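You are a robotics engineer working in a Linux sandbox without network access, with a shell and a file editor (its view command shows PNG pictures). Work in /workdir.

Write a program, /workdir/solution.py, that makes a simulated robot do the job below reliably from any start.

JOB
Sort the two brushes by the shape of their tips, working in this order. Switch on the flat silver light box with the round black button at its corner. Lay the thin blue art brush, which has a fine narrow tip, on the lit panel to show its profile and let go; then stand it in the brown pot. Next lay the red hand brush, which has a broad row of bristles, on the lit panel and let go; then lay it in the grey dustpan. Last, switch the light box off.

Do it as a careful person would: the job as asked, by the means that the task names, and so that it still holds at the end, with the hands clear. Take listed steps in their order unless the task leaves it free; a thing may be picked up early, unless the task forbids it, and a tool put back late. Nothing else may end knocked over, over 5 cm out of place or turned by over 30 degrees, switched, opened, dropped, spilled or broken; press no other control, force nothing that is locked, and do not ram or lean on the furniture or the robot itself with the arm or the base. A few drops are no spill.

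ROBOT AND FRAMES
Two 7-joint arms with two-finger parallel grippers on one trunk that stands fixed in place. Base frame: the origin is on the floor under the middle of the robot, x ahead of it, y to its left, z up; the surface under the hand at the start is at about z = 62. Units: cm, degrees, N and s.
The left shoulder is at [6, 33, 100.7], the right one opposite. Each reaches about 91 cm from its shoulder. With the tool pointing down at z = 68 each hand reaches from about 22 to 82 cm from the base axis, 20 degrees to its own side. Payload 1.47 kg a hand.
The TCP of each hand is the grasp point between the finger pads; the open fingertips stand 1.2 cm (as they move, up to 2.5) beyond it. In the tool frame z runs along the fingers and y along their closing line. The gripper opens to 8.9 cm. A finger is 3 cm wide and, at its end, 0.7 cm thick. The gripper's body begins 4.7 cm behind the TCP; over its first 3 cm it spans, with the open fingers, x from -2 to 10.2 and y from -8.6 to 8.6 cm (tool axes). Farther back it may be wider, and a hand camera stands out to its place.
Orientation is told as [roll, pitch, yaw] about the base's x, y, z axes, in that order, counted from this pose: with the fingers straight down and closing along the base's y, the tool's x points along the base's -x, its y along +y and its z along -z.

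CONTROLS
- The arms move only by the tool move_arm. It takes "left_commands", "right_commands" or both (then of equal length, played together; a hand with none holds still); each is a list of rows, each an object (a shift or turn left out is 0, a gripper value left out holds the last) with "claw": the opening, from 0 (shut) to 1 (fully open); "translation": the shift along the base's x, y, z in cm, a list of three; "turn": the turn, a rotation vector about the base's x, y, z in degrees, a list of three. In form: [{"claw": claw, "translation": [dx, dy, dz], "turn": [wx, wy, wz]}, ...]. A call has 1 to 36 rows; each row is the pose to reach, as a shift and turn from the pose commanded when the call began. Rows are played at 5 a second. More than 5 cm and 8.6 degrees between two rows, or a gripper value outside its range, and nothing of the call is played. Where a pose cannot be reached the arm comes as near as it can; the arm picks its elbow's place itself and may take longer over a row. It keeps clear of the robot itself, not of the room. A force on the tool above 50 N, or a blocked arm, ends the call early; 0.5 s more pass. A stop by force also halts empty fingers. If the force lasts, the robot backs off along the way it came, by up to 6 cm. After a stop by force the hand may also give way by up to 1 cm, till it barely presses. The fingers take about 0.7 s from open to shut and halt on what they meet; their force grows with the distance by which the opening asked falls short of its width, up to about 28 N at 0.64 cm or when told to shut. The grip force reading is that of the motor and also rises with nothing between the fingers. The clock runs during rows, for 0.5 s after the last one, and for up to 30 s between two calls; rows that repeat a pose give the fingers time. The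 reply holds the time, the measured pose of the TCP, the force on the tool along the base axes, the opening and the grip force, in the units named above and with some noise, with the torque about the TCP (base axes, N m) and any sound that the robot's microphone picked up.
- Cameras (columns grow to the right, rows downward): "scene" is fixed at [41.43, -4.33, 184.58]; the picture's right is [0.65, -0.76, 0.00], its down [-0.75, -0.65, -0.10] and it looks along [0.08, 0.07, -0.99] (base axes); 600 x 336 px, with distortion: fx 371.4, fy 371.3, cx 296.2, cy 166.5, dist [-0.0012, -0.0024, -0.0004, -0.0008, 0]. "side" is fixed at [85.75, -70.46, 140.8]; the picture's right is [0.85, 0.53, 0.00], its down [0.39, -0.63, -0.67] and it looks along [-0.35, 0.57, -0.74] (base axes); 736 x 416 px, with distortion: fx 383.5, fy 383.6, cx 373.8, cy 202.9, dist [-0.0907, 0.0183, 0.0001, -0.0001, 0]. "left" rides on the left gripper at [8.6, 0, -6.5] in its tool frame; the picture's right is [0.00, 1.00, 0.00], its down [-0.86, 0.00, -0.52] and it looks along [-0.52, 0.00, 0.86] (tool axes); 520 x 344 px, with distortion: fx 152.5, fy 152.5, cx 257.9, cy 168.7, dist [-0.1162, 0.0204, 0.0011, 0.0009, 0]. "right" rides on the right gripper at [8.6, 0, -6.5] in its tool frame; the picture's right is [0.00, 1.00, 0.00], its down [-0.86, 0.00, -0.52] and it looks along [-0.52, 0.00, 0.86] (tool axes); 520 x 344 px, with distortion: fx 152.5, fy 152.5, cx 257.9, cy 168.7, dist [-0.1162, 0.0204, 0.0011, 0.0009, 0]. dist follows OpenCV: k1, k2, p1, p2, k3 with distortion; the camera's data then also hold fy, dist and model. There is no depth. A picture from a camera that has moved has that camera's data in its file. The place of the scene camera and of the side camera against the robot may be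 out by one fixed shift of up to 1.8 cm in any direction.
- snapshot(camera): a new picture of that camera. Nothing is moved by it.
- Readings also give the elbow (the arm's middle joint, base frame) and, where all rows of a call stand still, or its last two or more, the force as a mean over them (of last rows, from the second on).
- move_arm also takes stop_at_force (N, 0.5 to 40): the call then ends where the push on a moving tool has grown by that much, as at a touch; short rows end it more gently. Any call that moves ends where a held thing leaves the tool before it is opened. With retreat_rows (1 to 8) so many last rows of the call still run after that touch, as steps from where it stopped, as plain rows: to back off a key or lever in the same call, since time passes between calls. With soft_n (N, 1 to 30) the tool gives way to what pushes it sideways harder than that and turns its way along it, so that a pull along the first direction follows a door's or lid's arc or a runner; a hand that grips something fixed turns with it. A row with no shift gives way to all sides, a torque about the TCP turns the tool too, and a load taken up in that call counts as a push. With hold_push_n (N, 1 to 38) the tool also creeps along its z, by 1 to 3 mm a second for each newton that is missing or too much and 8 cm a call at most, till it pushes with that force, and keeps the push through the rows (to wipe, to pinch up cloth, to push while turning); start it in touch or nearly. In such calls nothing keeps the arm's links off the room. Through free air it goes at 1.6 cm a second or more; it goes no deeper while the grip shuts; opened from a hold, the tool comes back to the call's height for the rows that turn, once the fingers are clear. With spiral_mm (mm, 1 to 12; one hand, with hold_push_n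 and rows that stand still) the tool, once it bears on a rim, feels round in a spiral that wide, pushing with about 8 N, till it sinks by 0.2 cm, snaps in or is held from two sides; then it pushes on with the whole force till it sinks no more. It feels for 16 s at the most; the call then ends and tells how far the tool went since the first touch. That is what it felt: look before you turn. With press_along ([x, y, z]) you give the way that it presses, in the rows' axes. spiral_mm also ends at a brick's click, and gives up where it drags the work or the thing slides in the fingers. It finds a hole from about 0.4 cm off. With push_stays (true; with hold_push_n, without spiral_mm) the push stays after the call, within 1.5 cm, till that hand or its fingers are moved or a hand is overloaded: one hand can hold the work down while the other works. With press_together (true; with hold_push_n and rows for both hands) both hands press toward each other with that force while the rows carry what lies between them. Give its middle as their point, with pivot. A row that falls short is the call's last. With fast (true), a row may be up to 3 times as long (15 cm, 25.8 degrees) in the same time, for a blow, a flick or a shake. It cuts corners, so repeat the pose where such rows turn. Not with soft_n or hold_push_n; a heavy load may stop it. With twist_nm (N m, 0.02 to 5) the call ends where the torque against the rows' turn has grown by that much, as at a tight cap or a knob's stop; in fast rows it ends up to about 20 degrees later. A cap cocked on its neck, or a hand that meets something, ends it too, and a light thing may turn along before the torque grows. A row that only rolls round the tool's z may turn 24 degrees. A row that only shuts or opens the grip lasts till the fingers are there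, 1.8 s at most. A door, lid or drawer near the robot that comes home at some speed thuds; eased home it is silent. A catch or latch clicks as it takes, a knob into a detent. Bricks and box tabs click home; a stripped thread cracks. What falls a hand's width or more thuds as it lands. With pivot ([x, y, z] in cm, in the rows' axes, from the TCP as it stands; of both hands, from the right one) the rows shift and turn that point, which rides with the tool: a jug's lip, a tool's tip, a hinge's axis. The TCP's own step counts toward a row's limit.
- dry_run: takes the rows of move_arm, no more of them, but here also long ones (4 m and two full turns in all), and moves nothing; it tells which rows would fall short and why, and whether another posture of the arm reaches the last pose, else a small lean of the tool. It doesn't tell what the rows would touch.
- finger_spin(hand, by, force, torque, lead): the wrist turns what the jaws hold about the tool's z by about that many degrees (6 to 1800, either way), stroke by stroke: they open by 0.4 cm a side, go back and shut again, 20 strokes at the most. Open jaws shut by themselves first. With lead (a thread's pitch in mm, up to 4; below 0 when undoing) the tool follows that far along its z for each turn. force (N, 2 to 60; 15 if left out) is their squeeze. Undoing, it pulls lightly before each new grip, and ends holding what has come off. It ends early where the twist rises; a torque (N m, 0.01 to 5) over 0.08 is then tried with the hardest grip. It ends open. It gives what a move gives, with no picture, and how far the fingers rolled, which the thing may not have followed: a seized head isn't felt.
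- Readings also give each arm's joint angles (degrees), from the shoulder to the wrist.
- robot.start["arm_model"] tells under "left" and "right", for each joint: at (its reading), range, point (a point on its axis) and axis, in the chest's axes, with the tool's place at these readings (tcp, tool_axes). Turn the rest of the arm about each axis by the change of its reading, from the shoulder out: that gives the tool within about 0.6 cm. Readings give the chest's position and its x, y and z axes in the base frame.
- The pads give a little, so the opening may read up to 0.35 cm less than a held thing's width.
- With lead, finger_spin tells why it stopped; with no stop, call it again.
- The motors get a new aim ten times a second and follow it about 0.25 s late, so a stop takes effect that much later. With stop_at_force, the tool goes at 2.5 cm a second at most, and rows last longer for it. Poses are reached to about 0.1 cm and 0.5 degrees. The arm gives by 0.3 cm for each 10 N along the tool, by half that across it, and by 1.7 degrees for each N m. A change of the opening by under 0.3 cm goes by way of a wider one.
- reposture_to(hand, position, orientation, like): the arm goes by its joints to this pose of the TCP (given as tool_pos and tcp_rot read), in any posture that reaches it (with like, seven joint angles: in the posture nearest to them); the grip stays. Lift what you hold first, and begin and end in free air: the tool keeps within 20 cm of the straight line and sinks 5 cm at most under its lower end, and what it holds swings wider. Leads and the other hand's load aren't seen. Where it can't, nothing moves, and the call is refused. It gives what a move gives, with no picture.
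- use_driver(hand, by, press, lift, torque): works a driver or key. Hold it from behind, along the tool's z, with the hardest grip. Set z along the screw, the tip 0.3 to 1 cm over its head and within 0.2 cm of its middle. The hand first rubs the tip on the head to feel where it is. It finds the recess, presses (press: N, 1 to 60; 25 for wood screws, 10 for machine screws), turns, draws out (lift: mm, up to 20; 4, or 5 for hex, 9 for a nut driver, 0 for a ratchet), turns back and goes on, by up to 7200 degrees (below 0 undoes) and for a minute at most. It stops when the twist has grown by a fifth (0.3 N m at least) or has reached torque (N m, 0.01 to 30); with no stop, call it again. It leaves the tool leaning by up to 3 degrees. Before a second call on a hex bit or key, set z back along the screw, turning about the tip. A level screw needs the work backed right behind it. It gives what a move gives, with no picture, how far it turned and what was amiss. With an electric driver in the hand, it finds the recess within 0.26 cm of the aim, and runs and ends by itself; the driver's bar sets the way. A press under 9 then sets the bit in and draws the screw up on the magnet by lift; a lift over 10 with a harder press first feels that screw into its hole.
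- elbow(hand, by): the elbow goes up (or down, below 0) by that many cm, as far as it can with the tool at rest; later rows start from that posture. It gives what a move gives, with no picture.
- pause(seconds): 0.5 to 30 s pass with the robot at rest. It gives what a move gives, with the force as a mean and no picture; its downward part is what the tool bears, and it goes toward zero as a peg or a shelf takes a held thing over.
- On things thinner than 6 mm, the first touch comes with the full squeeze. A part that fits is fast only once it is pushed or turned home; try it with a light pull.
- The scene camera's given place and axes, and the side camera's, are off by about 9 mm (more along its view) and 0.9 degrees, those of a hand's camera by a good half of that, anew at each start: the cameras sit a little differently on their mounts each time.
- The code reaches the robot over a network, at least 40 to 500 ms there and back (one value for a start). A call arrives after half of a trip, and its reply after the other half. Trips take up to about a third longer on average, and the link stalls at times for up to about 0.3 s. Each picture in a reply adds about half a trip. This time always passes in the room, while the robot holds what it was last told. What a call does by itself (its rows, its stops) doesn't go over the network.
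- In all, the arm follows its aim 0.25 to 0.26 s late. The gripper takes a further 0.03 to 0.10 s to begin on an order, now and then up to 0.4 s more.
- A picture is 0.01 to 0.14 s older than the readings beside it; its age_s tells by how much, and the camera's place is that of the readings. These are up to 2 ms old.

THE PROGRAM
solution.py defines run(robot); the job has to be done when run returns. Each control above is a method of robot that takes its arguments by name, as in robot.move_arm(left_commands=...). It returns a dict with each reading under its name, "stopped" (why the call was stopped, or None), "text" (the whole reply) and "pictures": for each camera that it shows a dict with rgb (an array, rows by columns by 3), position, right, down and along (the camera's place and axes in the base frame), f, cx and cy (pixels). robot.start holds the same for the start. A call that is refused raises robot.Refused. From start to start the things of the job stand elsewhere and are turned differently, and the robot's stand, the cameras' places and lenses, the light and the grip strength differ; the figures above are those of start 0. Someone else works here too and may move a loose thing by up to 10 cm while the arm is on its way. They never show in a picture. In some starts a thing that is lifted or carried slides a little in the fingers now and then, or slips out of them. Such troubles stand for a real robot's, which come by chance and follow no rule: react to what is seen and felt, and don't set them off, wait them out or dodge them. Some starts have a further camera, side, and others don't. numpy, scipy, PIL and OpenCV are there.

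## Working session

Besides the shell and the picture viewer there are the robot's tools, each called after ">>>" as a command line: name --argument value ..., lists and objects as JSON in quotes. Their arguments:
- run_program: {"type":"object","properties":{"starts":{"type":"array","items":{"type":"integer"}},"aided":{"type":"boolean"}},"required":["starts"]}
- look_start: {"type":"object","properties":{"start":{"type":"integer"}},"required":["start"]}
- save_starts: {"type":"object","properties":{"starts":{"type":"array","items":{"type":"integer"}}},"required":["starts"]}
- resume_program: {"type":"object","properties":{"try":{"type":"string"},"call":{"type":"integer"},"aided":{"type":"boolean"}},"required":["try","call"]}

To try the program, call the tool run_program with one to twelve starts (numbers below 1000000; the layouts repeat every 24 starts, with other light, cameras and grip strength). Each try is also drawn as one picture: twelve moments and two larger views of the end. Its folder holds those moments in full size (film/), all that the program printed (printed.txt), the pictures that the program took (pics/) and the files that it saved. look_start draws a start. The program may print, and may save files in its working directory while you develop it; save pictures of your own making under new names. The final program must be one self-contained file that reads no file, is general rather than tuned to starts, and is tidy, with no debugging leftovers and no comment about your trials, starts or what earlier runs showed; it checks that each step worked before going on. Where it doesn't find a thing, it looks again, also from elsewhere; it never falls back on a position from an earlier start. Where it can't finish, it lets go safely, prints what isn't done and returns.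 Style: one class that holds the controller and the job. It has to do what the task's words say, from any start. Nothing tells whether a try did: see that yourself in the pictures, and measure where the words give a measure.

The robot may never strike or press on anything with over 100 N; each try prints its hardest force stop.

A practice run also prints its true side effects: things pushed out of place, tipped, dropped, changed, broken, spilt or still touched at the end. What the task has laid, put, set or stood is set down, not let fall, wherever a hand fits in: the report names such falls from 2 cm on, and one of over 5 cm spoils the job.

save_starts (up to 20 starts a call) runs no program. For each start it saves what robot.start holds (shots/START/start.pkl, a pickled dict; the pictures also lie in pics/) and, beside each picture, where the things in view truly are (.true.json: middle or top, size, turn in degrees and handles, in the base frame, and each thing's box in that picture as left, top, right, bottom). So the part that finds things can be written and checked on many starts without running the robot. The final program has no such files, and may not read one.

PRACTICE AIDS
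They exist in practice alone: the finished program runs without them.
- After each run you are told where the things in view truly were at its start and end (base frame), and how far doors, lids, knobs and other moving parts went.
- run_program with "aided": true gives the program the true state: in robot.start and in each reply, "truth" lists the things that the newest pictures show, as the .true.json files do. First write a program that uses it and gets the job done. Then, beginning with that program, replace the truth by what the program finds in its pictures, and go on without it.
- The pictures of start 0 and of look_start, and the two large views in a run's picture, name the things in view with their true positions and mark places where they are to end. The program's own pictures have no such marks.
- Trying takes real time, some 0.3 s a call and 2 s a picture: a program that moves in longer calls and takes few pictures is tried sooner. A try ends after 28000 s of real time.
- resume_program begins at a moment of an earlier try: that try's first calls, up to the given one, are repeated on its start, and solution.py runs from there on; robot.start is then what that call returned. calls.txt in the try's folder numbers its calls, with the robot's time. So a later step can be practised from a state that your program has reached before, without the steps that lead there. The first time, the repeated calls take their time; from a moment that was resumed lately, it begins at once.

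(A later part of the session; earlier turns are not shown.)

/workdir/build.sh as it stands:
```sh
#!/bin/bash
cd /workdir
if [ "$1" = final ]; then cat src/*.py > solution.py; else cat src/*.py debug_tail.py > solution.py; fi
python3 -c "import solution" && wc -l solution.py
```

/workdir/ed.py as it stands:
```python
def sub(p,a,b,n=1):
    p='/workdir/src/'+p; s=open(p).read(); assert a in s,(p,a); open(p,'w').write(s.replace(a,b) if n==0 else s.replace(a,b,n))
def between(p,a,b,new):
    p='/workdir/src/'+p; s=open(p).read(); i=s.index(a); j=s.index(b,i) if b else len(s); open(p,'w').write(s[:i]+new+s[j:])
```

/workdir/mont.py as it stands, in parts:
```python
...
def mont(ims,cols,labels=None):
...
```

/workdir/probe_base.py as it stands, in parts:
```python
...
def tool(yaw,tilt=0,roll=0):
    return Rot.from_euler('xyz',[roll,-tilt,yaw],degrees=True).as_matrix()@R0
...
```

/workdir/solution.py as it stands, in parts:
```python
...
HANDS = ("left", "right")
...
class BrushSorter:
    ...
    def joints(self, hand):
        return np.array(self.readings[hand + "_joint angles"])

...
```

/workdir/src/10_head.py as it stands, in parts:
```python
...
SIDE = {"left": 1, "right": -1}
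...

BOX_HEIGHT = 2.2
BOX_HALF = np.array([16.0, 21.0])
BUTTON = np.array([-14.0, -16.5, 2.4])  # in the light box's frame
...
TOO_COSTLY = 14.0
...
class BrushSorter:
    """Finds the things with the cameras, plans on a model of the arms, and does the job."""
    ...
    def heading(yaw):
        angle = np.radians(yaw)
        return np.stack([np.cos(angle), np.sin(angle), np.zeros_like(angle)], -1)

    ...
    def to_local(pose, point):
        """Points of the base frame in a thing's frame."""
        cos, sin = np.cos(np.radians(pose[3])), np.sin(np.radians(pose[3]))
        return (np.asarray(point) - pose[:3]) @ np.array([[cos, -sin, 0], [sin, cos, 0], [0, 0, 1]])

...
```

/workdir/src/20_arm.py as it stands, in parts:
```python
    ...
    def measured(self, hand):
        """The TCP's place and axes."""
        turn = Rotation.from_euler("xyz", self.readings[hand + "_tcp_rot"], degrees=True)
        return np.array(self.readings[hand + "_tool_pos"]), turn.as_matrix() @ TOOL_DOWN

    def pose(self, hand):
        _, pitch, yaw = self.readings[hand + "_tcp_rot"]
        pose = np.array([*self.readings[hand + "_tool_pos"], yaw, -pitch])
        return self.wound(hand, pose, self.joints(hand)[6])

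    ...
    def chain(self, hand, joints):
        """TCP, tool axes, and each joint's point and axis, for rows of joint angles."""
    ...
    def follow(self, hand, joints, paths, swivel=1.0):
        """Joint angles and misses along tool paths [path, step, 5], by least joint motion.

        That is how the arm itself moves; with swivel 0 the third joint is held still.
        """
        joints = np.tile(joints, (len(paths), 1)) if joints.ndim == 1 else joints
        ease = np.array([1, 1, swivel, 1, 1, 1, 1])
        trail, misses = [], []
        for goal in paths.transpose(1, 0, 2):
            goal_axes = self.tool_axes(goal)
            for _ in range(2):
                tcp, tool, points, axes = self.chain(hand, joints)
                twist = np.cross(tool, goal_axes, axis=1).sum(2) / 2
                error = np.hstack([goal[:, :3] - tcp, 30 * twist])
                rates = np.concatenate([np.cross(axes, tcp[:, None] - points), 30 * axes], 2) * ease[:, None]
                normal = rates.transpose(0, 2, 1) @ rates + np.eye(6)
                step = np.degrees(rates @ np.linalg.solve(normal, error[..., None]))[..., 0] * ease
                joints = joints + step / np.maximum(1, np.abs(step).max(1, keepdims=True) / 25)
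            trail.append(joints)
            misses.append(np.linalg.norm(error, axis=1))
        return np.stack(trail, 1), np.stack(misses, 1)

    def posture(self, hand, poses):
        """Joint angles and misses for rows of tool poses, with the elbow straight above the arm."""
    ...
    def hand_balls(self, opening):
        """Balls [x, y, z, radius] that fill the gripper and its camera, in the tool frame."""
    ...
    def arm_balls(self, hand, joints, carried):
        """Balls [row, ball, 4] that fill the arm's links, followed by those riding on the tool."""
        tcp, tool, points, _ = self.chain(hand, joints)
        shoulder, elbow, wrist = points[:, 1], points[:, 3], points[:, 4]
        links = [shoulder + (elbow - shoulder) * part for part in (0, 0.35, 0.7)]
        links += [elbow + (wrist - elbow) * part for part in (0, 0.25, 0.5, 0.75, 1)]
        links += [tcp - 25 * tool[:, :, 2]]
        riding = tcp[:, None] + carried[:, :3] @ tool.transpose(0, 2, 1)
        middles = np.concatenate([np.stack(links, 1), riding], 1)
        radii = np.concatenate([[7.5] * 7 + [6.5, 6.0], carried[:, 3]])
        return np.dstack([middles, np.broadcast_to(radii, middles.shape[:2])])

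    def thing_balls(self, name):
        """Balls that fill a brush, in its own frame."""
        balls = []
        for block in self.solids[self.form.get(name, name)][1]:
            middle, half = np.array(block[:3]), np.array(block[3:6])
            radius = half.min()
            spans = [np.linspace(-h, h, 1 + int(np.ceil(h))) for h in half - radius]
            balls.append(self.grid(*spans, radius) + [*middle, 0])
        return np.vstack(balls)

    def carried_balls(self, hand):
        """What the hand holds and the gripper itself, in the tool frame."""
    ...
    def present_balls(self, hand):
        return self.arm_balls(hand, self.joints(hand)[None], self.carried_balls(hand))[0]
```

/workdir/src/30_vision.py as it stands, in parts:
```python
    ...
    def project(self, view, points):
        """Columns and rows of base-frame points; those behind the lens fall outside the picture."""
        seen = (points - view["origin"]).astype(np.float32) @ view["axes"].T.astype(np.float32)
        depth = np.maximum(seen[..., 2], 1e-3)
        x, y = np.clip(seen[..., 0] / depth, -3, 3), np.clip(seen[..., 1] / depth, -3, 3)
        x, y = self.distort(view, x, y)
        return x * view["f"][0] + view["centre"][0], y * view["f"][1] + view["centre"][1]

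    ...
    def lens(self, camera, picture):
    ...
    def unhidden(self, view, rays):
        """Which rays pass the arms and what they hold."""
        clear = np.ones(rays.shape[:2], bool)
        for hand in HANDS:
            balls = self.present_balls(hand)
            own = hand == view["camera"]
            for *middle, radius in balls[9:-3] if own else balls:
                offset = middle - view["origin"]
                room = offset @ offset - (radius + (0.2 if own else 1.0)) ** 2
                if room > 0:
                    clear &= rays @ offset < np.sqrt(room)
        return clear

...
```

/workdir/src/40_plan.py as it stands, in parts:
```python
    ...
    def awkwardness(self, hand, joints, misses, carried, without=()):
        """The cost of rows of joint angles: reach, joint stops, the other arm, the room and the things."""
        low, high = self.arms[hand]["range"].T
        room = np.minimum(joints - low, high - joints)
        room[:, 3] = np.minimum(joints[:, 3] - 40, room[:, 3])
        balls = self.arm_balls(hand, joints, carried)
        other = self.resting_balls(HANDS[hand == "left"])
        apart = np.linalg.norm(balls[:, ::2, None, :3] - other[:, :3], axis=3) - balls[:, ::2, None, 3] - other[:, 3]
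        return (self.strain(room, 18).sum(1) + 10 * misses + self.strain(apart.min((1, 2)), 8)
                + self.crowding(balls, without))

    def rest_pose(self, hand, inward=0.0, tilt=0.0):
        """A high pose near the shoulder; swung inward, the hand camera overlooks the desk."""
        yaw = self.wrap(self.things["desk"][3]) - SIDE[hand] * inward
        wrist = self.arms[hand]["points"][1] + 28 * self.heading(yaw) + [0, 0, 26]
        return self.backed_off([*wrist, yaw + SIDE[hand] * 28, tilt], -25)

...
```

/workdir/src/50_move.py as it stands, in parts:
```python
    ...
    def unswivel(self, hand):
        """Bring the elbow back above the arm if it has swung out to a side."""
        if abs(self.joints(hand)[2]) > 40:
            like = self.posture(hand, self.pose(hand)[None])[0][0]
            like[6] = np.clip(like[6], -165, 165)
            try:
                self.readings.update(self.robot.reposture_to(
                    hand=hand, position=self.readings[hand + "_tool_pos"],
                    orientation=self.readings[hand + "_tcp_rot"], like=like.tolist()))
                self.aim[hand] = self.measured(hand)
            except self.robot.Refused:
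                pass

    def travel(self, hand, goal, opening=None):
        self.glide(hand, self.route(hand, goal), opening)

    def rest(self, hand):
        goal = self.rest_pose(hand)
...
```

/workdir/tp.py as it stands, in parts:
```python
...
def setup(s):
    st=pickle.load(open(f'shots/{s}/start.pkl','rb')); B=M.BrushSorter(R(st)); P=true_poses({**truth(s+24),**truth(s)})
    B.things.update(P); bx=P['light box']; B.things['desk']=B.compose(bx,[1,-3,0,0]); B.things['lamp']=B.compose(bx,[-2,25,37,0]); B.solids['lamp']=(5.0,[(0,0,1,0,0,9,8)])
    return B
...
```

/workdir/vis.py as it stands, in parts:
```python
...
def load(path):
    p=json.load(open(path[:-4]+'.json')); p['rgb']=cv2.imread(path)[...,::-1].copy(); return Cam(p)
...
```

View /workdir/v/a.jpg

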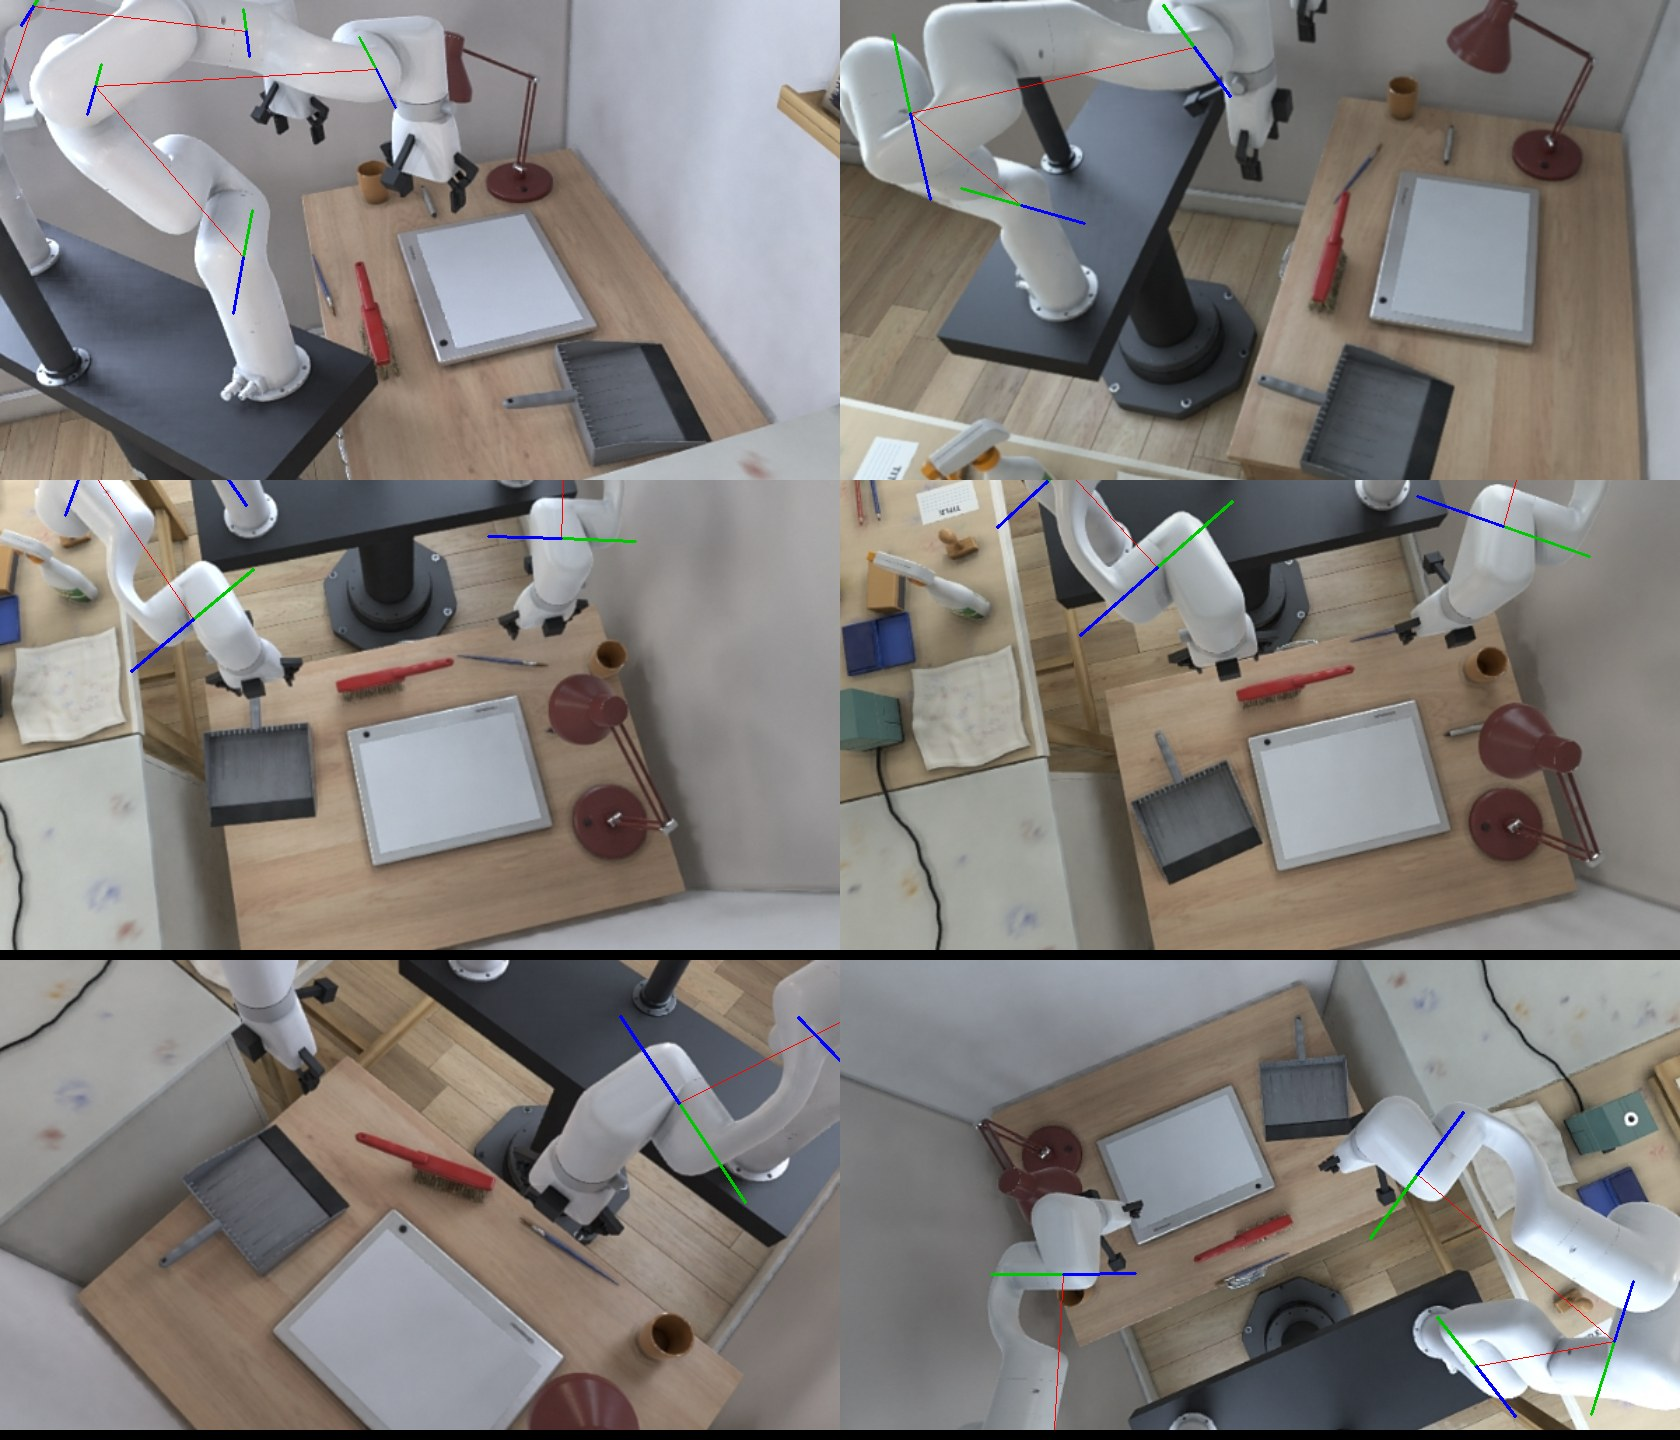

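```bash
cd /workdir; python3 - <<'E'
from ed import *
between('20_arm.py','        shoulder, elbow, wrist = points','    def thing_balls','''        joint, along, by, radii = LINK_BALLS.T
        links = points[:, joint.astype(int)] + SIDE[hand] * by[:, None] * axes[:, along.astype(int)]
        riding = tcp[:, None] + carried[:, :3] @ tool.transpose(0, 2, 1)
        middles = np.concatenate([links, riding], 1)
        return np.dstack([middles, np.broadcast_to(np.append(radii, carried[:, 3]), middles.shape[:2])])

''')
sub('20_arm.py','tcp, tool, points, _ = self.chain(hand, joints)','tcp, tool, points, axes = self.chain(hand, joints)')
sub('10_head.py','\nBOX_HEIGHT','''# Balls that fill an arm: the joint they start from, the axis they are shifted along, how far, and the radius.
LINK_BALLS = np.array([(1, 1, 0, 8), (1, 2, -10, 8), (1, 2, -20, 7), (2, 2, 0, 7), (3, 3, 0, 7), (3, 3, 7, 6.5),
                       (4, 4, 30, 8), (4, 4, 22, 7), (4, 4, 14, 7), (4, 4, 7, 7), (5, 5, 7, 5.5), (5, 5, 0, 6),
                       (6, 6, 10, 6)])

BOX_HEIGHT''')
sub('30_vision.py','balls[9:-3]','balls[len(LINK_BALLS):-3]')
sub('40_plan.py','''        apart = np.linalg.norm(balls[:, ::2, None, :3] - other[:, :3], axis=3) - balls[:, ::2, None, 3] - other[:, 3]
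''','''        own = balls[:, 1::2, None]
        apart = np.linalg.norm(own[..., :3] - other[:, :3], axis=3) - own[..., 3] - other[:, 3]
''')
E
./build.sh; cat > t4.py <<'E'
import pickle, numpy as np, solution as S, cv2, sys
from mont import mont
class R: pass
ims=[]
for s,cam in ((39,'side'),(50,'side'),(5,'scene'),(9,'scene')):
    r=R(); r.start=pickle.load(open(f'shots/{s}/start.pkl','rb')); B=S.BrushSorter(r)
    pic=r.start['pictures'][cam]; v=B.lens(cam,pic); im=cv2.resize(pic['rgb'][...,::-1],None,fx=1.4,fy=1.4).copy()
    for h in S.HANDS:
        for b in B.present_balls(h)[:13]:
            c,r_=B.project(v,b[:3]); d=(b[:3]-v['origin'])@v['axes'][2]
            cv2.circle(im,(int(c*1.4),int(r_*1.4)),int(1.4*v['f'][0]*b[3]/d),(0,0,255),1)
    ims.append(im[:480,:840])
cv2.imwrite('v/a.jpg',mont([cv2.copyMakeBorder(i,0,480-i.shape[0],0,840-i.shape[1],0) for i in ims],2,['']*4),[1,88])
E
python3 t4.py
```

```text
1117 solution.py
```

View /workdir/v/a.jpg

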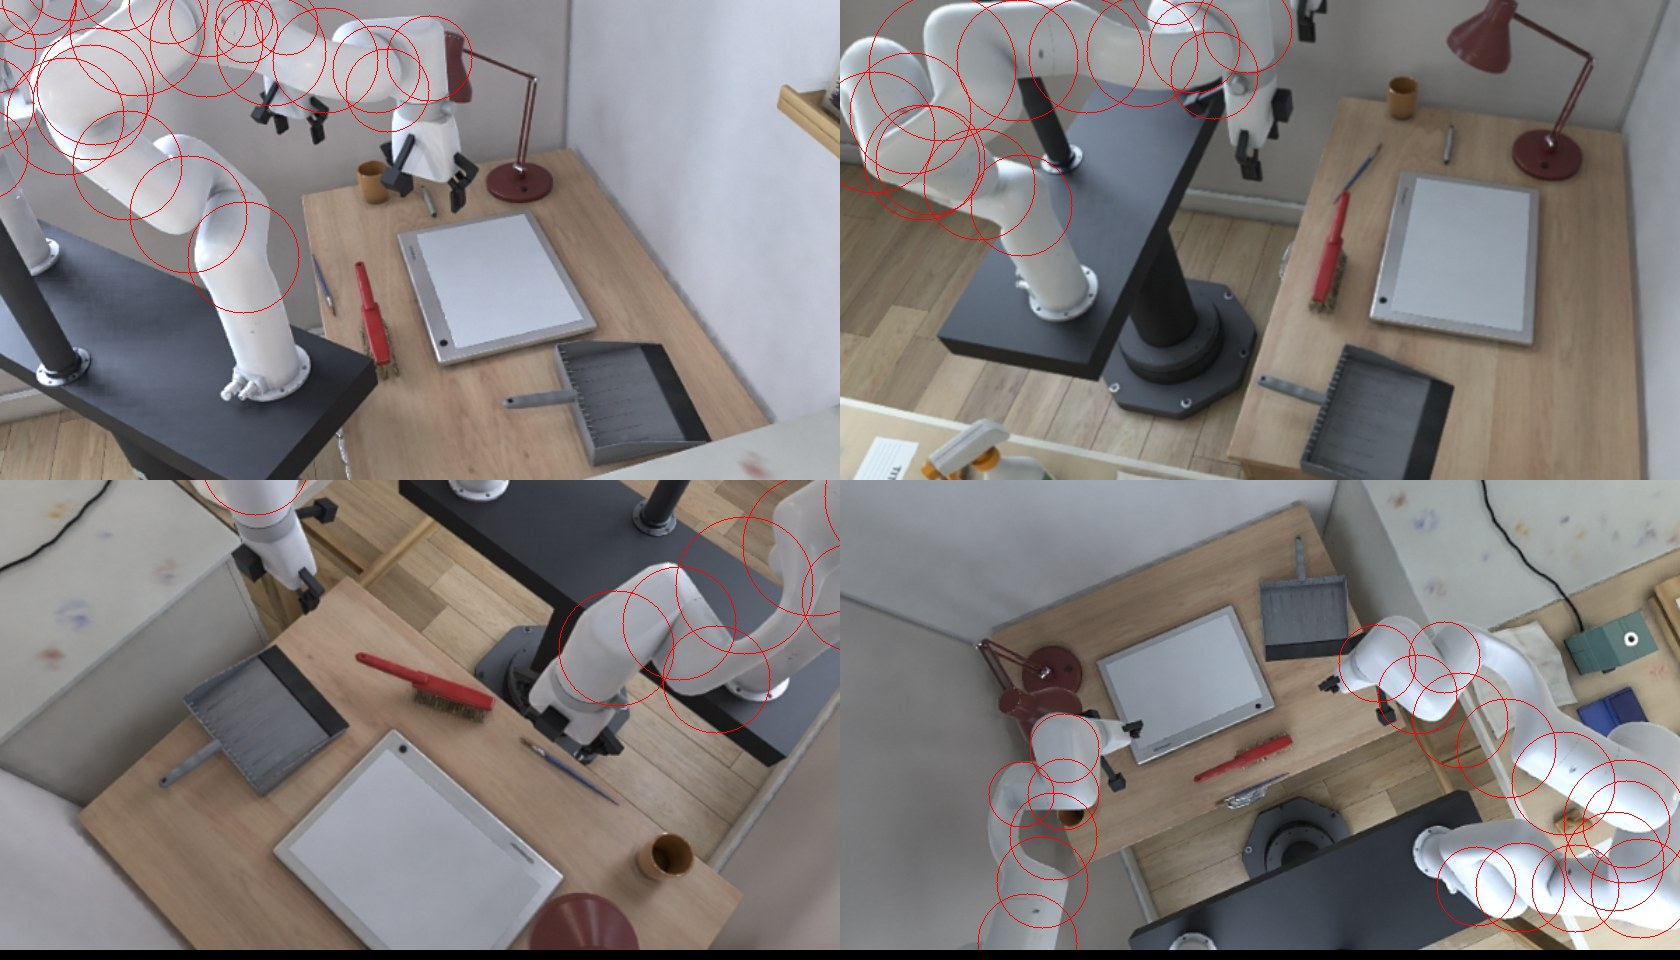

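```bash
cd /workdir; python3 - <<'E'
from ed import *
between('20_arm.py','        joint, along, by, radii','        riding =','''        links = points[:, LINK_BALLS[:, 0].astype(int)] + SIDE[hand] * LINK_BALLS[:, 2:] @ axes[:, 2:]
''')
sub('20_arm.py','np.append(radii, carried[:, 3])','radii')
sub('20_arm.py','''        middles = np.concatenate([links, riding], 1)
''','''        middles, radii = np.concatenate([links, riding], 1), np.append(LINK_BALLS[:, 1], carried[:, 3])
''')
between('10_head.py','# Balls that fill an arm','\nBOX_HEIGHT','''# Balls that fill an arm's links: a joint, a radius, and shifts from that joint along the last five axes.
LINK_BALLS = np.array([
    (1, 8.0, 0, 0, 0, 0, 0), (1, 8.0, -10, 0, 0, 0, 0), (1, 7.0, -20, 0, 0, 0, 0), (2, 7.0, 0, 0, 0, 0, 0),
    (3, 6.5, 0, 0, 0, 0, 0), (3, 6.5, 0, 7.5, 0, 0, 0), (4, 7.0, 0, 5, 30, 0, 0), (4, 6.5, 0, 0, 24, 0, 0),
    (4, 6.0, 0, 0, 16, 2, 0), (4, 5.0, 0, 0, 8, 8, 0), (5, 5.5, 0, 0, 0, 7.5, 0), (5, 6.0, 0, 0, 0, 0, 0),
    (6, 6.0, 0, 0, 0, 0, 9)])
''')
E
./build.sh; python3 t4.py; cp solution.py /tmp/sol_full.py; cat >> solution.py <<'E'
def run(robot):
    r=robot.start; print(r['left_joint angles'], r['left_elbow'], r['left_tool_pos'], r['time_s'])
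    for by in (10,10):
        r=robot.elbow(hand='left',by=by); print(r['left_joint angles'], r['left_elbow'], r['left_tool_pos'], r['time_s'], r['text'][:300])
E
```

```text
1118 solution.py
```

>>> resume_program --try "010_start2" --call 40 --aided true

```text
start 2: the program ran to its end; ended at 110 s after 2 calls; force stops 0; side effects: none; picture: runs/011_start2/film.png
truly, at the start (base frame, cm): light box power button middle [63.0, -16.5, 64.2], slid to -0.0 (shut 0.0, open 0.2); art brush middle [51.3, 19.8, 62.5], turned 71.0 degrees; light box top top [77.9, 0.0, 64.2], turned -90.0 degrees; brush water pot middle [57.9, 43.4, 66.2], turned 119.0 degrees; hand brush middle [51.0, -6.9, 65.9], turned -90.0 degrees; dustpan middle [60.9, -41.8, 65.2], turned -7.0 degrees; paper blending stump middle [71.0, 33.0, 62.7], turned -90.0 degrees; desk lamp middle [85.5, 30.0, 84.8], turned -65.0 degrees; light box middle [77.0, 0.0, 63.1], turned -90.0 degrees
truly, at the end (base frame, cm): light box power button middle [63.0, -16.5, 64.2], slid to -0.0 (shut 0.0, open 0.2); art brush middle [59.5, 46.8, 71.8], turned 67.0 degrees; light box top top [77.9, 0.0, 64.2], turned -90.0 degrees; brush water pot middle [57.9, 43.4, 66.2], turned 119.0 degrees; hand brush middle [51.0, -6.9, 65.9], turned -90.0 degrees; dustpan middle [60.9, -41.8, 65.2], turned -7.0 degrees; paper blending stump middle [71.0, 33.0, 62.7], turned -90.0 degrees; desk lamp middle [85.5, 30.0, 84.8], turned -65.0 degrees; fixative sprayer middle [21.0, -73.0, 91.2], turned 60.0 degrees; fixative sprayer trigger middle [19.5, -75.7, 98.0], turned to -0.0 degrees (shut 0.0, open 20.0)
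truly, parts that move: light box power button slides from 0 (shut) to 2 (open) mm: -0 at the start, -0 to 1.3 on the way, -0 at the end; top plan chest drawer slides from 0 (shut) to 613 (open) mm: 0 at the start, 0 to 0 on the way, 0 at the end; second plan chest drawer slides from 0 (shut) to 613 (open) mm: 0 at the start, 0 to 0 on the way, 0 at the end; fixative sprayer trigger turns from 0 (shut) to 20 (open) degrees: -0 at the start, -0 to -0 on the way, -0 at the end; desk lamp switch slides from 0 (shut) to 2 (open) mm: -0 at the start, -0 to -0 on the way, -0 at the end
[43.6, 14.5, -31.5, 123.8, -49.9, 54.1, -57.6] [16.44, 27.03, 127.77] [55.58, 35.5, 88.65] 107.8
[43.6, 14.6, -31.5, 123.8, -49.9, 54.1, -57.6] [16.44, 27.03, 127.77] [55.59, 35.53, 88.64] 108.8 time_s: 108.8
left_tool_pos: [55.59, 35.53, 88.64]
left_tcp_rot: [-0.4, -45.9, 75.3]
left_ft_force: [0.4, 0.4, -0.5]
left_torque: [0.02, 0.01, 0.02]
left_width: 2.99
left_grip_force: 0.1
left_joint angles: [43.6, 14.6, -31.5, 123.8, -49.9, 54.1, -57.6]
left_elbow: [16.44, 27.03, 127.77]
left hand ou
[43.6, 14.6, -31.5, 123.8, -49.9, 54.1, -57.6] [16.44, 27.03, 127.77] [55.59, 35.53, 88.64] 109.8 time_s: 109.8
left_tool_pos: [55.59, 35.53, 88.64]
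left_tcp_rot: [-0.4, -45.9, 75.3]
left_ft_force: [0.2, 0.8, -0.3]
left_torque: [-0.04, -0.02, 0.04]
left_width: 2.99
left_grip_force: 0.0
left_joint angles: [43.6, 14.6, -31.5, 123.8, -49.9, 54.1, -57.6]
left_elbow: [16.44, 27.03, 127.77]
left hand
```

View /workdir/v/a.jpg

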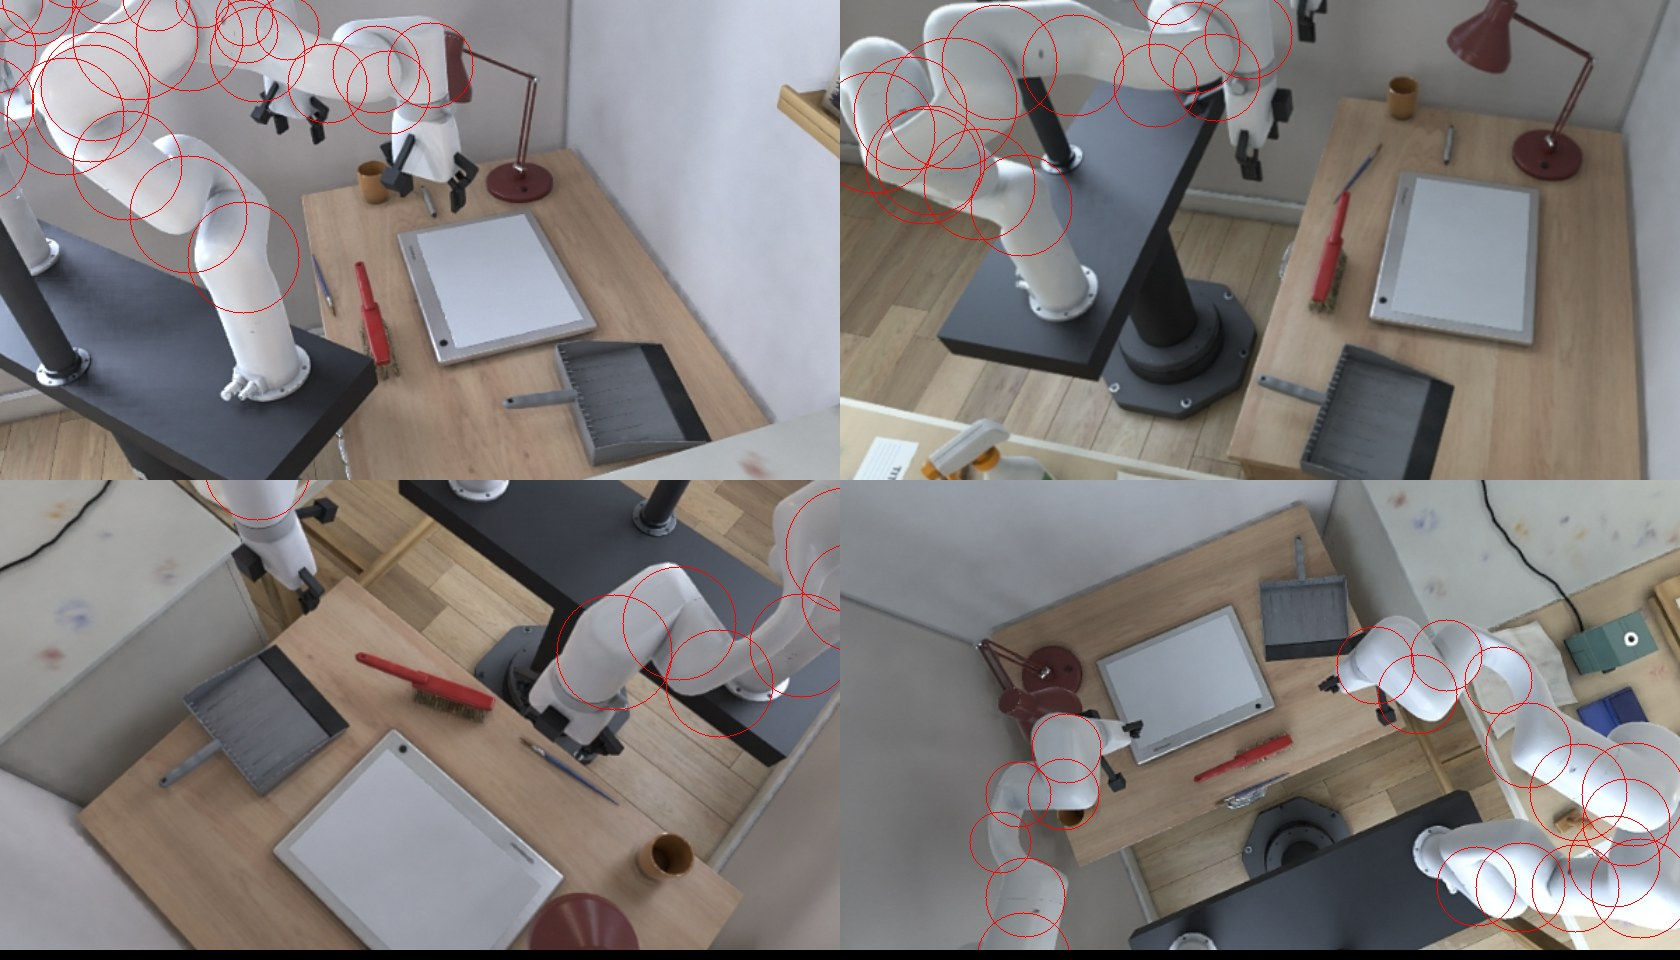

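```bash
cd /workdir; cp /tmp/sol_full.py solution.py; cat >> solution.py <<'E'
def run(robot):
    B=BrushSorter(robot)
    def swivel(hand):
        p=B.chain(hand,B.joints(hand)[None])[2][0]; n=np.cross(p[4]-p[1],[0,0,1]); return (p[3]-p[1])@n/np.linalg.norm(n)
    for h in HANDS:
        print(h,B.joints(h),B.readings[h+'_elbow'],B.readings[h+'_tool_pos'],round(swivel(h),1))
        for by in (15,15):
            r=robot.elbow(hand=h,by=by); B.readings.update(r); print(B.joints(h), r[h+'_elbow'], r[h+'_tool_pos'], r['time_s'],round(swivel(h),1), r['text'][-200:].replace('\n','|') if by==0 else '')
E
```

```text
(no output)
```

>>> run_program --starts '[0,2]' --aided true

```text
start 0: the program ran to its end; ended at 5 s after 4 calls; force stops 0; side effects: none; picture: runs/012_start0/film.png
truly, at the start (base frame, cm): light box power button middle [53.0, -6.5, 64.2], slid to -0.0 (shut 0.0, open 0.2); art brush middle [46.4, 25.3, 62.5], turned 81.0 degrees; light box top top [67.9, 10.0, 64.2], turned -90.0 degrees; brush water pot middle [38.5, 52.8, 66.2], turned -123.0 degrees; hand brush middle [41.0, 3.1, 65.9], turned -90.0 degrees; dustpan middle [58.5, -30.3, 65.2], turned -13.0 degrees; light box middle [67.0, 10.0, 63.1], turned -90.0 degrees; paper blending stump middle [61.0, 43.0, 62.7], turned -90.0 degrees
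truly, at the end (base frame, cm): light box power button middle [53.0, -6.5, 64.2], slid to -0.0 (shut 0.0, open 0.2); art brush middle [46.4, 25.3, 62.5], turned 81.0 degrees; light box top top [67.9, 10.0, 64.2], turned -90.0 degrees; brush water pot middle [38.5, 52.8, 66.2], turned -123.0 degrees; hand brush middle [41.0, 3.1, 65.9], turned -90.0 degrees; dustpan middle [58.5, -30.3, 65.2], turned -13.0 degrees; light box middle [67.0, 10.0, 63.1], turned -90.0 degrees; paper blending stump middle [61.0, 43.0, 62.7], turned -90.0 degrees
truly, parts that move: light box power button slides from 0 (shut) to 2 (open) mm: -0 at the start, -0 to -0 on the way, -0 at the end
left [ 106.1  -19.8  -80.9  117.   -21.2   67.7 -145.8] [13.37, 40.31, 128.24] [49.88, 19.07, 97.55] -9.0
[  89.4   -5.9  -69.7  117.8   -6.2   64.4 -157.5] [10.94, 34.55, 129.89] [49.88, 19.07, 97.52] 1.3 -2.6 
[  89.5   -6.   -69.8  117.7   -6.2   64.5 -157.5] [10.94, 34.55, 129.89] [49.88, 19.07, 97.55] 2.4 -2.7 
right [  54.8  -20.   -22.5  144.1   -9.2   54.9 -141.1] [4.32, -38.44, 129.71] [36.4, -14.45, 91.74] 4.2
[  54.8  -20.   -22.5  144.1   -9.2   54.9 -141.1] [4.32, -38.44, 129.71] [36.4, -14.45, 91.74] 3.4 4.2 
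[  54.8  -20.   -22.5  144.1   -9.2   54.9 -141.1] [4.32, -38.44, 129.71] [36.4, -14.45, 91.74] 4.5 4.2

start 2: the program ran to its end; ended at 5 s after 4 calls; force stops 0; side effects: none; picture: runs/012_start2/film.png
truly, at the start (base frame, cm): light box power button middle [63.0, -16.5, 64.2], slid to -0.0 (shut 0.0, open 0.2); art brush middle [51.3, 19.8, 62.5], turned 71.0 degrees; light box top top [77.9, 0.0, 64.2], turned -90.0 degrees; brush water pot middle [57.9, 43.4, 66.2], turned 119.0 degrees; hand brush middle [51.0, -6.9, 65.9], turned -90.0 degrees; dustpan middle [60.9, -41.8, 65.2], turned -7.0 degrees; paper blending stump middle [71.0, 33.0, 62.7], turned -90.0 degrees; desk lamp middle [85.5, 30.0, 84.8], turned -65.0 degrees; light box middle [77.0, 0.0, 63.1], turned -90.0 degrees
truly, at the end (base frame, cm): light box power button middle [63.0, -16.5, 64.2], slid to -0.0 (shut 0.0, open 0.2); art brush middle [51.3, 19.8, 62.5], turned 71.0 degrees; light box top top [77.9, 0.0, 64.2], turned -90.0 degrees; brush water pot middle [57.9, 43.4, 66.2], turned 119.0 degrees; hand brush middle [51.0, -6.9, 65.9], turned -90.0 degrees; dustpan middle [60.9, -41.8, 65.2], turned -7.0 degrees; paper blending stump middle [71.0, 33.0, 62.7], turned -90.0 degrees; desk lamp middle [85.5, 30.0, 84.8], turned -65.0 degrees; light box middle [77.0, 0.0, 63.1], turned -90.0 degrees
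truly, parts that move: light box power button slides from 0 (shut) to 2 (open) mm: -0 at the start, -0 to -0 on the way, -0 at the end
left [  -0.9    9.8   15.2  109.4   -2.9   61.2 -164.5] [15.98, 31.54, 128.91] [55.96, 21.12, 94.31] -1.1
[  -0.9    9.8   15.2  109.4   -2.9   61.2 -164.5] [15.98, 31.54, 128.91] [55.96, 21.12, 94.31] 0.9 -1.1 
[  -0.9    9.8   15.2  109.4   -2.9   61.2 -164.5] [15.98, 31.54, 128.91] [55.96, 21.12, 94.3] 1.9 -1.1 
right [ 110.5  -44.3  -88.9  104.6  -45.2   80.3 -148.3] [17.99, -50.43, 121.7] [56.96, -32.75, 96.71] 16.2
[ 124.   -14.9 -118.4  107.3  -14.3   66.1 -169.3] [15.52, -38.32, 128.45] [56.99, -32.81, 96.69] 3.4 5.4 
[ 139.7  -10.3 -136.6  107.6   -7.7   65.  -174.1] [15.0, -36.15, 128.79] [56.97, -32.78, 96.72] 4.6 2.9
```

```bash
cd /workdir; python3 - <<'E'
from ed import *
sub('40_plan.py','28 * self.heading(yaw) + [0, 0, 26]','31 * self.heading(yaw) + [0, 0, 34]')
between('50_move.py','        if abs(self.joints(hand)[2]) > 40:','    def travel','''        like = self.posture(hand, self.pose(hand)[None])[0][0]
        like[6] = np.clip(like[6], -165, 165)
        cost = self.awkwardness(hand, np.linspace(self.joints(hand), like, 9), 0, self.carried_balls(hand))
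        if abs(self.joints(hand)[2]) < 30 or cost.max() > max(TOO_COSTLY, cost[0] + 2):
            return
        try:
            self.readings.update(self.robot.reposture_to(
                hand=hand, position=self.readings[hand + "_tool_pos"],
                orientation=self.readings[hand + "_tcp_rot"], like=like.tolist()))
        except self.robot.Refused:
            return
        self.aim[hand] = self.measured(hand)

''')
E
./build.sh; python3 tp.py 0 2 6 8 15 22 2>&1 | cut -c1-170
```

```text
1120 solution.py
== 0
  l 4.2 3.5 g[  0.5   0.    2.6 180.    0. ] end[65.8  6.6 66.8 60.   0. ] q4 75 [-1. -3.] -120 via [ 47.1  16.2  86.8 160.5   0. ]
  l 3.0 2.4 g[  1.8   0.    2.9   0.  -32. ] end[ 38.3  53.5  76.  105.   46. ] q4 142 [0.7 0.8] -132 via [ 42.7  29.5  87.  172.5   7. ]
  r 3.1 3.1 g[  3.    0.    6.2 180.    0. ] end[  60.     7.    70.4 -270.     0. ] q4 68 [-7.  0.] -90 via [  50.5    3.5   76.8 -270.     0. ]
  r 2.9 2.8 g[  3.    0.    6.2 180.    0. ] end[  62.6  -30.    68.5 -303.     0. ] q4 103 [5. 4.] -110 via [  61.3  -11.5   77.  -286.5    0. ]
  6.3s
== 2
  l 14.1 13.3 g[  1.3  -0.    2.9 180.   20. ] end[ 73.3  -4.8  67.1 300.   20. ] q4 41 [-3. -6.] 120 via [ 53.5   8.1  87.1 275.5  20. ]
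  l 3.9 1.8 g[  1.8   0.    2.9   0.  -32. ] end[58.1 44.1 76.  75.  46. ] q4 119 [-0.8  0.8] -44 via [56.6 19.8 87.  97.5  7. ]
  r 4.2 3.7 g[  3.6  -0.    6.5 180.   15. ] end[  70.    -3.6   70.7 -270.    15. ] q4 63 [-7.  0.] -90 via [  60.5   -7.1   77.1 -270.    15. ]
  r 3.5 2.9 g[  3.6   0.    6.5   0.  -15. ] end[  65.7  -41.8   68.8 -117.   -15. ] q4 96 [6. 4.] -110 via [  67.8  -22.7   77.2 -103.5  -15. ]
  6.1s
== 6
  r 102.5 101.1 g[ -4.9   0.    2.9 180.  -22. ] end[ 70.   -7.9  67.1 -90.  -22. ] q4 69 [-7. -3.] 90 via [  53.4   17.3   78.1 -135.5  -22. ]
  FAIL no clear way for the right hand
  2.6s
== 8
  l 4.3 3.8 g[  1.3  -0.    2.9 180.   20. ] end[ 75.    5.   67.1 315.   20. ] q4 63 [-1. -6.] 135 via [ 53.2  12.1  78.1 221.5  20. ]
  l 2.5 1.8 g[  1.8   0.    2.9   0.  -32. ] end[59.9 37.9 76.  45.  46. ] q4 125 [0.9 0.7] -141 via [58.3 21.6 96.  90.   7. ]
  l 8.9 7.8 g[  3.6  -0.    6.5 180.   15. ] end[75.4 13.4 70.7 45.  15. ] q4 56 [1. 6.] -135 via [57.2 -6.3 81.7 66.5 15. ]
  l 5.4 4.3 g[  4.2   0.    6.6   0.  -30. ] end[ 59.4 -23.9  68.9 136.  -30. ] q4 64 [ 9. -1.] -50 via [ 67.2  -5.4  77.3 180.5 -30. ]
  7.0s
== 15
  r 1.9 1.8 g[-1.  -0.   2.6  0.   0. ] end[  50.7  -46.5   66.8 -120.     0. ] q4 127 [-3. -3.] -75 via [  44.6  -30.8   77.8 -124.5    0. ]
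  r 2.5 1.8 g[  1.8   0.    2.9   0.  -32. ] end[ 70.6  -7.1  76.  -15.   46. ] q4 92 [-0.5  1. ] -65 via [ 49.9 -10.7  79.1 -67.5   7. ]
  r 4.0 2.9 g[ 2.4  0.   6.5  0.  15. ] end[  52.9  -48.7   70.7 -165.    15. ] q4 109 [ 1. -0.] -120 via [  45.7  -49.9   81.7 -150.    15. ]
  r 2.6 2.6 g[3.  0.  6.2 0.  0. ] end[  36.9  -82.9   68.5 -160.     0. ] q4 98 [5. 4.] -110 via [  44.6  -65.9   77.  -162.5    0. ]
  7.0s
== 22
  l 4.0 3.5 g[  1.4   0.    2.9   0.  -22. ] end[ 75.    0.   67.1 135.  -22. ] q4 56 [-1. -6.] 135 via [ 55.4  -1.8  78.1 109.5 -22. ]
  l 2.2 1.4 g[  1.8   0.    2.9   0.  -32. ] end[52.7 38.7 76.  75.  46. ] q4 128 [1.  0.6] -150 via [ 54.7  19.5  79.1 105.    7. ]
  r 6.8 6.0 g[  4.   -0.    6.5 180.   25. ] end[  70.     1.    70.7 -270.    25. ] q4 60 [-7.  0.] -90 via [  64.8   -3.1   81.7 -276.    25. ]
  r 5.3 4.1 g[  4.   -0.    6.5 180.   25. ] end[  69.2  -38.    68.8 -313.    25. ] q4 95 [10. -0.] 40 via [  65.1  -10.7   79.8 -291.5   25. ]
  6.7s
```

```bash
cd /workdir; cat > t5.py <<'E'
import sys; from tp import *
for s in range(24):
    B=setup(s); d=B.things['desk']
    out=[]
    for h in M.HANDS:
        for p in (B.rest_pose(h),B.rest_pose(h,30,28)):
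            q,m=B.posture(h,p[None]); out.append(round(float(B.awkwardness(h,q,m,B.hand_balls(8.9))[0]),1))
    print(s,'box',B.things['light box'][[0,1,3]],'wall from shoulder %.1f'%(57-B.to_local(d,[6,33,0])[1]),out,'art',B.things['art brush'][[0,1,3]],'pot',B.things['pot'][:2],'pan',B.things['dustpan'][[0,1,3]])
E
python3 t5.py
```

```text
0 box [67. 10.  0.] wall from shoulder 31.0 [0.2, 0.1, 0.2, 0.2] art [46.4 25.3 81. ] pot [38.5 52.8] pan [ 58.5 -30.3 -13. ]
1 box [72. 10.  0.] wall from shoulder 31.0 [0.2, 0.1, 0.2, 0.2] art [37.9 30.8 91. ] pot [52.1 48. ] pan [ 66.6 -28.   11. ]
2 box [77.  0.  0.] wall from shoulder 21.0 [0.5, 2.6, 0.2, 0.1] art [51.3 19.8 71. ] pot [57.9 43.4] pan [ 60.9 -41.8  -7. ]
3 box [72. 10.  0.] wall from shoulder 31.0 [0.2, 0.1, 0.2, 0.2] art [ 40.5  13.6 -95. ] pot [53.4 47. ] pan [ 62.4 -27.8   0. ]
4 box [77.  5.  0.] wall from shoulder 26.0 [0.2, 0.3, 0.2, 0.1] art [ 47.8  23.1 -43. ] pot [53.7 37.9] pan [ 57.  -34.6  16. ]
5 box [72. 10.  0.] wall from shoulder 31.0 [0.2, 0.1, 0.2, 0.2] art [ 39.4  19.4 -84. ] pot [42.5 41.5] pan [ 76.8 -31.7 174. ]
6 box [77.  0.  0.] wall from shoulder 21.0 [0.5, 2.6, 0.2, 0.1] art [50.8 26.9 -1. ] pot [56.5 40.5] pan [ 60.6 -40.3  12. ]
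7 box [72.  5.  0.] wall from shoulder 26.0 [0.2, 0.3, 0.2, 0.1] art [44.1 23.6 47. ] pot [41.9 38.5] pan [ 73.1 -35.6  -2. ]
8 box [77. 10.  0.] wall from shoulder 31.0 [0.2, 0.1, 0.2, 0.2] art [ 48.5  20.3 -52. ] pot [59.4 37.4] pan [  71.5  -26.9 -174. ]
9 box [72. 10.  0.] wall from shoulder 31.0 [0.2, 0.1, 0.2, 0.2] art [37.5  4.2 90. ] pot [50.9 49.8] pan [ 81.6 -30.4 162. ]
10 box [72. 10.  0.] wall from shoulder 31.0 [0.2, 0.1, 0.2, 0.2] art [ 40.6  29.9 -87. ] pot [41.9 52.7] pan [ 64.2 -27.    0. ]
11 box [72. 10.  0.] wall from shoulder 31.0 [0.2, 0.1, 0.2, 0.2] art [51.7 15.5 87. ] pot [41.4 53.3] pan [ 61.6 -30.8  -3. ]
12 box [72.  0.  0.] wall from shoulder 21.0 [0.5, 2.6, 0.2, 0.1] art [ 41.5   6.3 -93. ] pot [48.2 19.1] pan [ 67.2 -40.9   0. ]
13 box [67.  5.  0.] wall from shoulder 26.0 [0.2, 0.3, 0.2, 0.1] art [ 34.3  25.5 -89. ] pot [47.  44.7] pan [ 53.7 -31.9   4. ]
14 box [67.  0.  0.] wall from shoulder 21.0 [0.5, 2.6, 0.2, 0.1] art [  37.8   21.8 -135. ] pot [42.2 38.3] pan [ 65.1 -37.2  -6. ]
15 box [ 54.5 -47.4 -45. ] wall from shoulder 31.4 [0.2, 0.2, 0.2, 0.1] art [  37.8  -15.8 -129. ] pot [69.9 -6.9] pan [ 33.4 -80.6 -50. ]
16 box [67.  0.  0.] wall from shoulder 21.0 [0.5, 2.6, 0.2, 0.1] art [  35.8   24.6 -121. ] pot [48.4 38. ] pan [ 59.2 -37.    0. ]
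17 box [72.  0.  0.] wall from shoulder 21.0 [0.5, 2.6, 0.2, 0.1] art [  51.8   14.1 -101. ] pot [45.9 32.6] pan [ 64.2 -37.    0. ]
18 box [77.  0.  0.] wall from shoulder 21.0 [0.5, 2.6, 0.2, 0.1] art [44.8  5.4 87. ] pot [46.4 39.3] pan [ 69.2 -37.    0. ]
19 box [72.  5.  0.] wall from shoulder 26.0 [0.2, 0.3, 0.2, 0.1] art [ 38.4   9.2 -85. ] pot [52.1 45. ] pan [ 78.8 -34.6 166. ]
20 box [72.  0.  0.] wall from shoulder 21.0 [0.5, 2.6, 0.2, 0.1] art [ 43.  15. -90.] pot [54.1 36.9] pan [ 55.1 -41.4  -8. ]
21 box [67.  5.  0.] wall from shoulder 26.0 [0.2, 0.3, 0.2, 0.1] art [ 38.  20. -90.] pot [43.1 45. ] pan [ 49.6 -37.4 179. ]
22 box [77.  5.  0.] wall from shoulder 26.0 [0.2, 0.3, 0.2, 0.1] art [44.6 10.5 84. ] pot [52.5 38. ] pan [  81.9  -33.8 -173. ]
23 box [72. 10.  0.] wall from shoulder 31.0 [0.2, 0.1, 0.2, 0.2] art [ 43.  25. -90.] pot [45.9 52.1] pan [ 63.2 -32.4   1. ]
```

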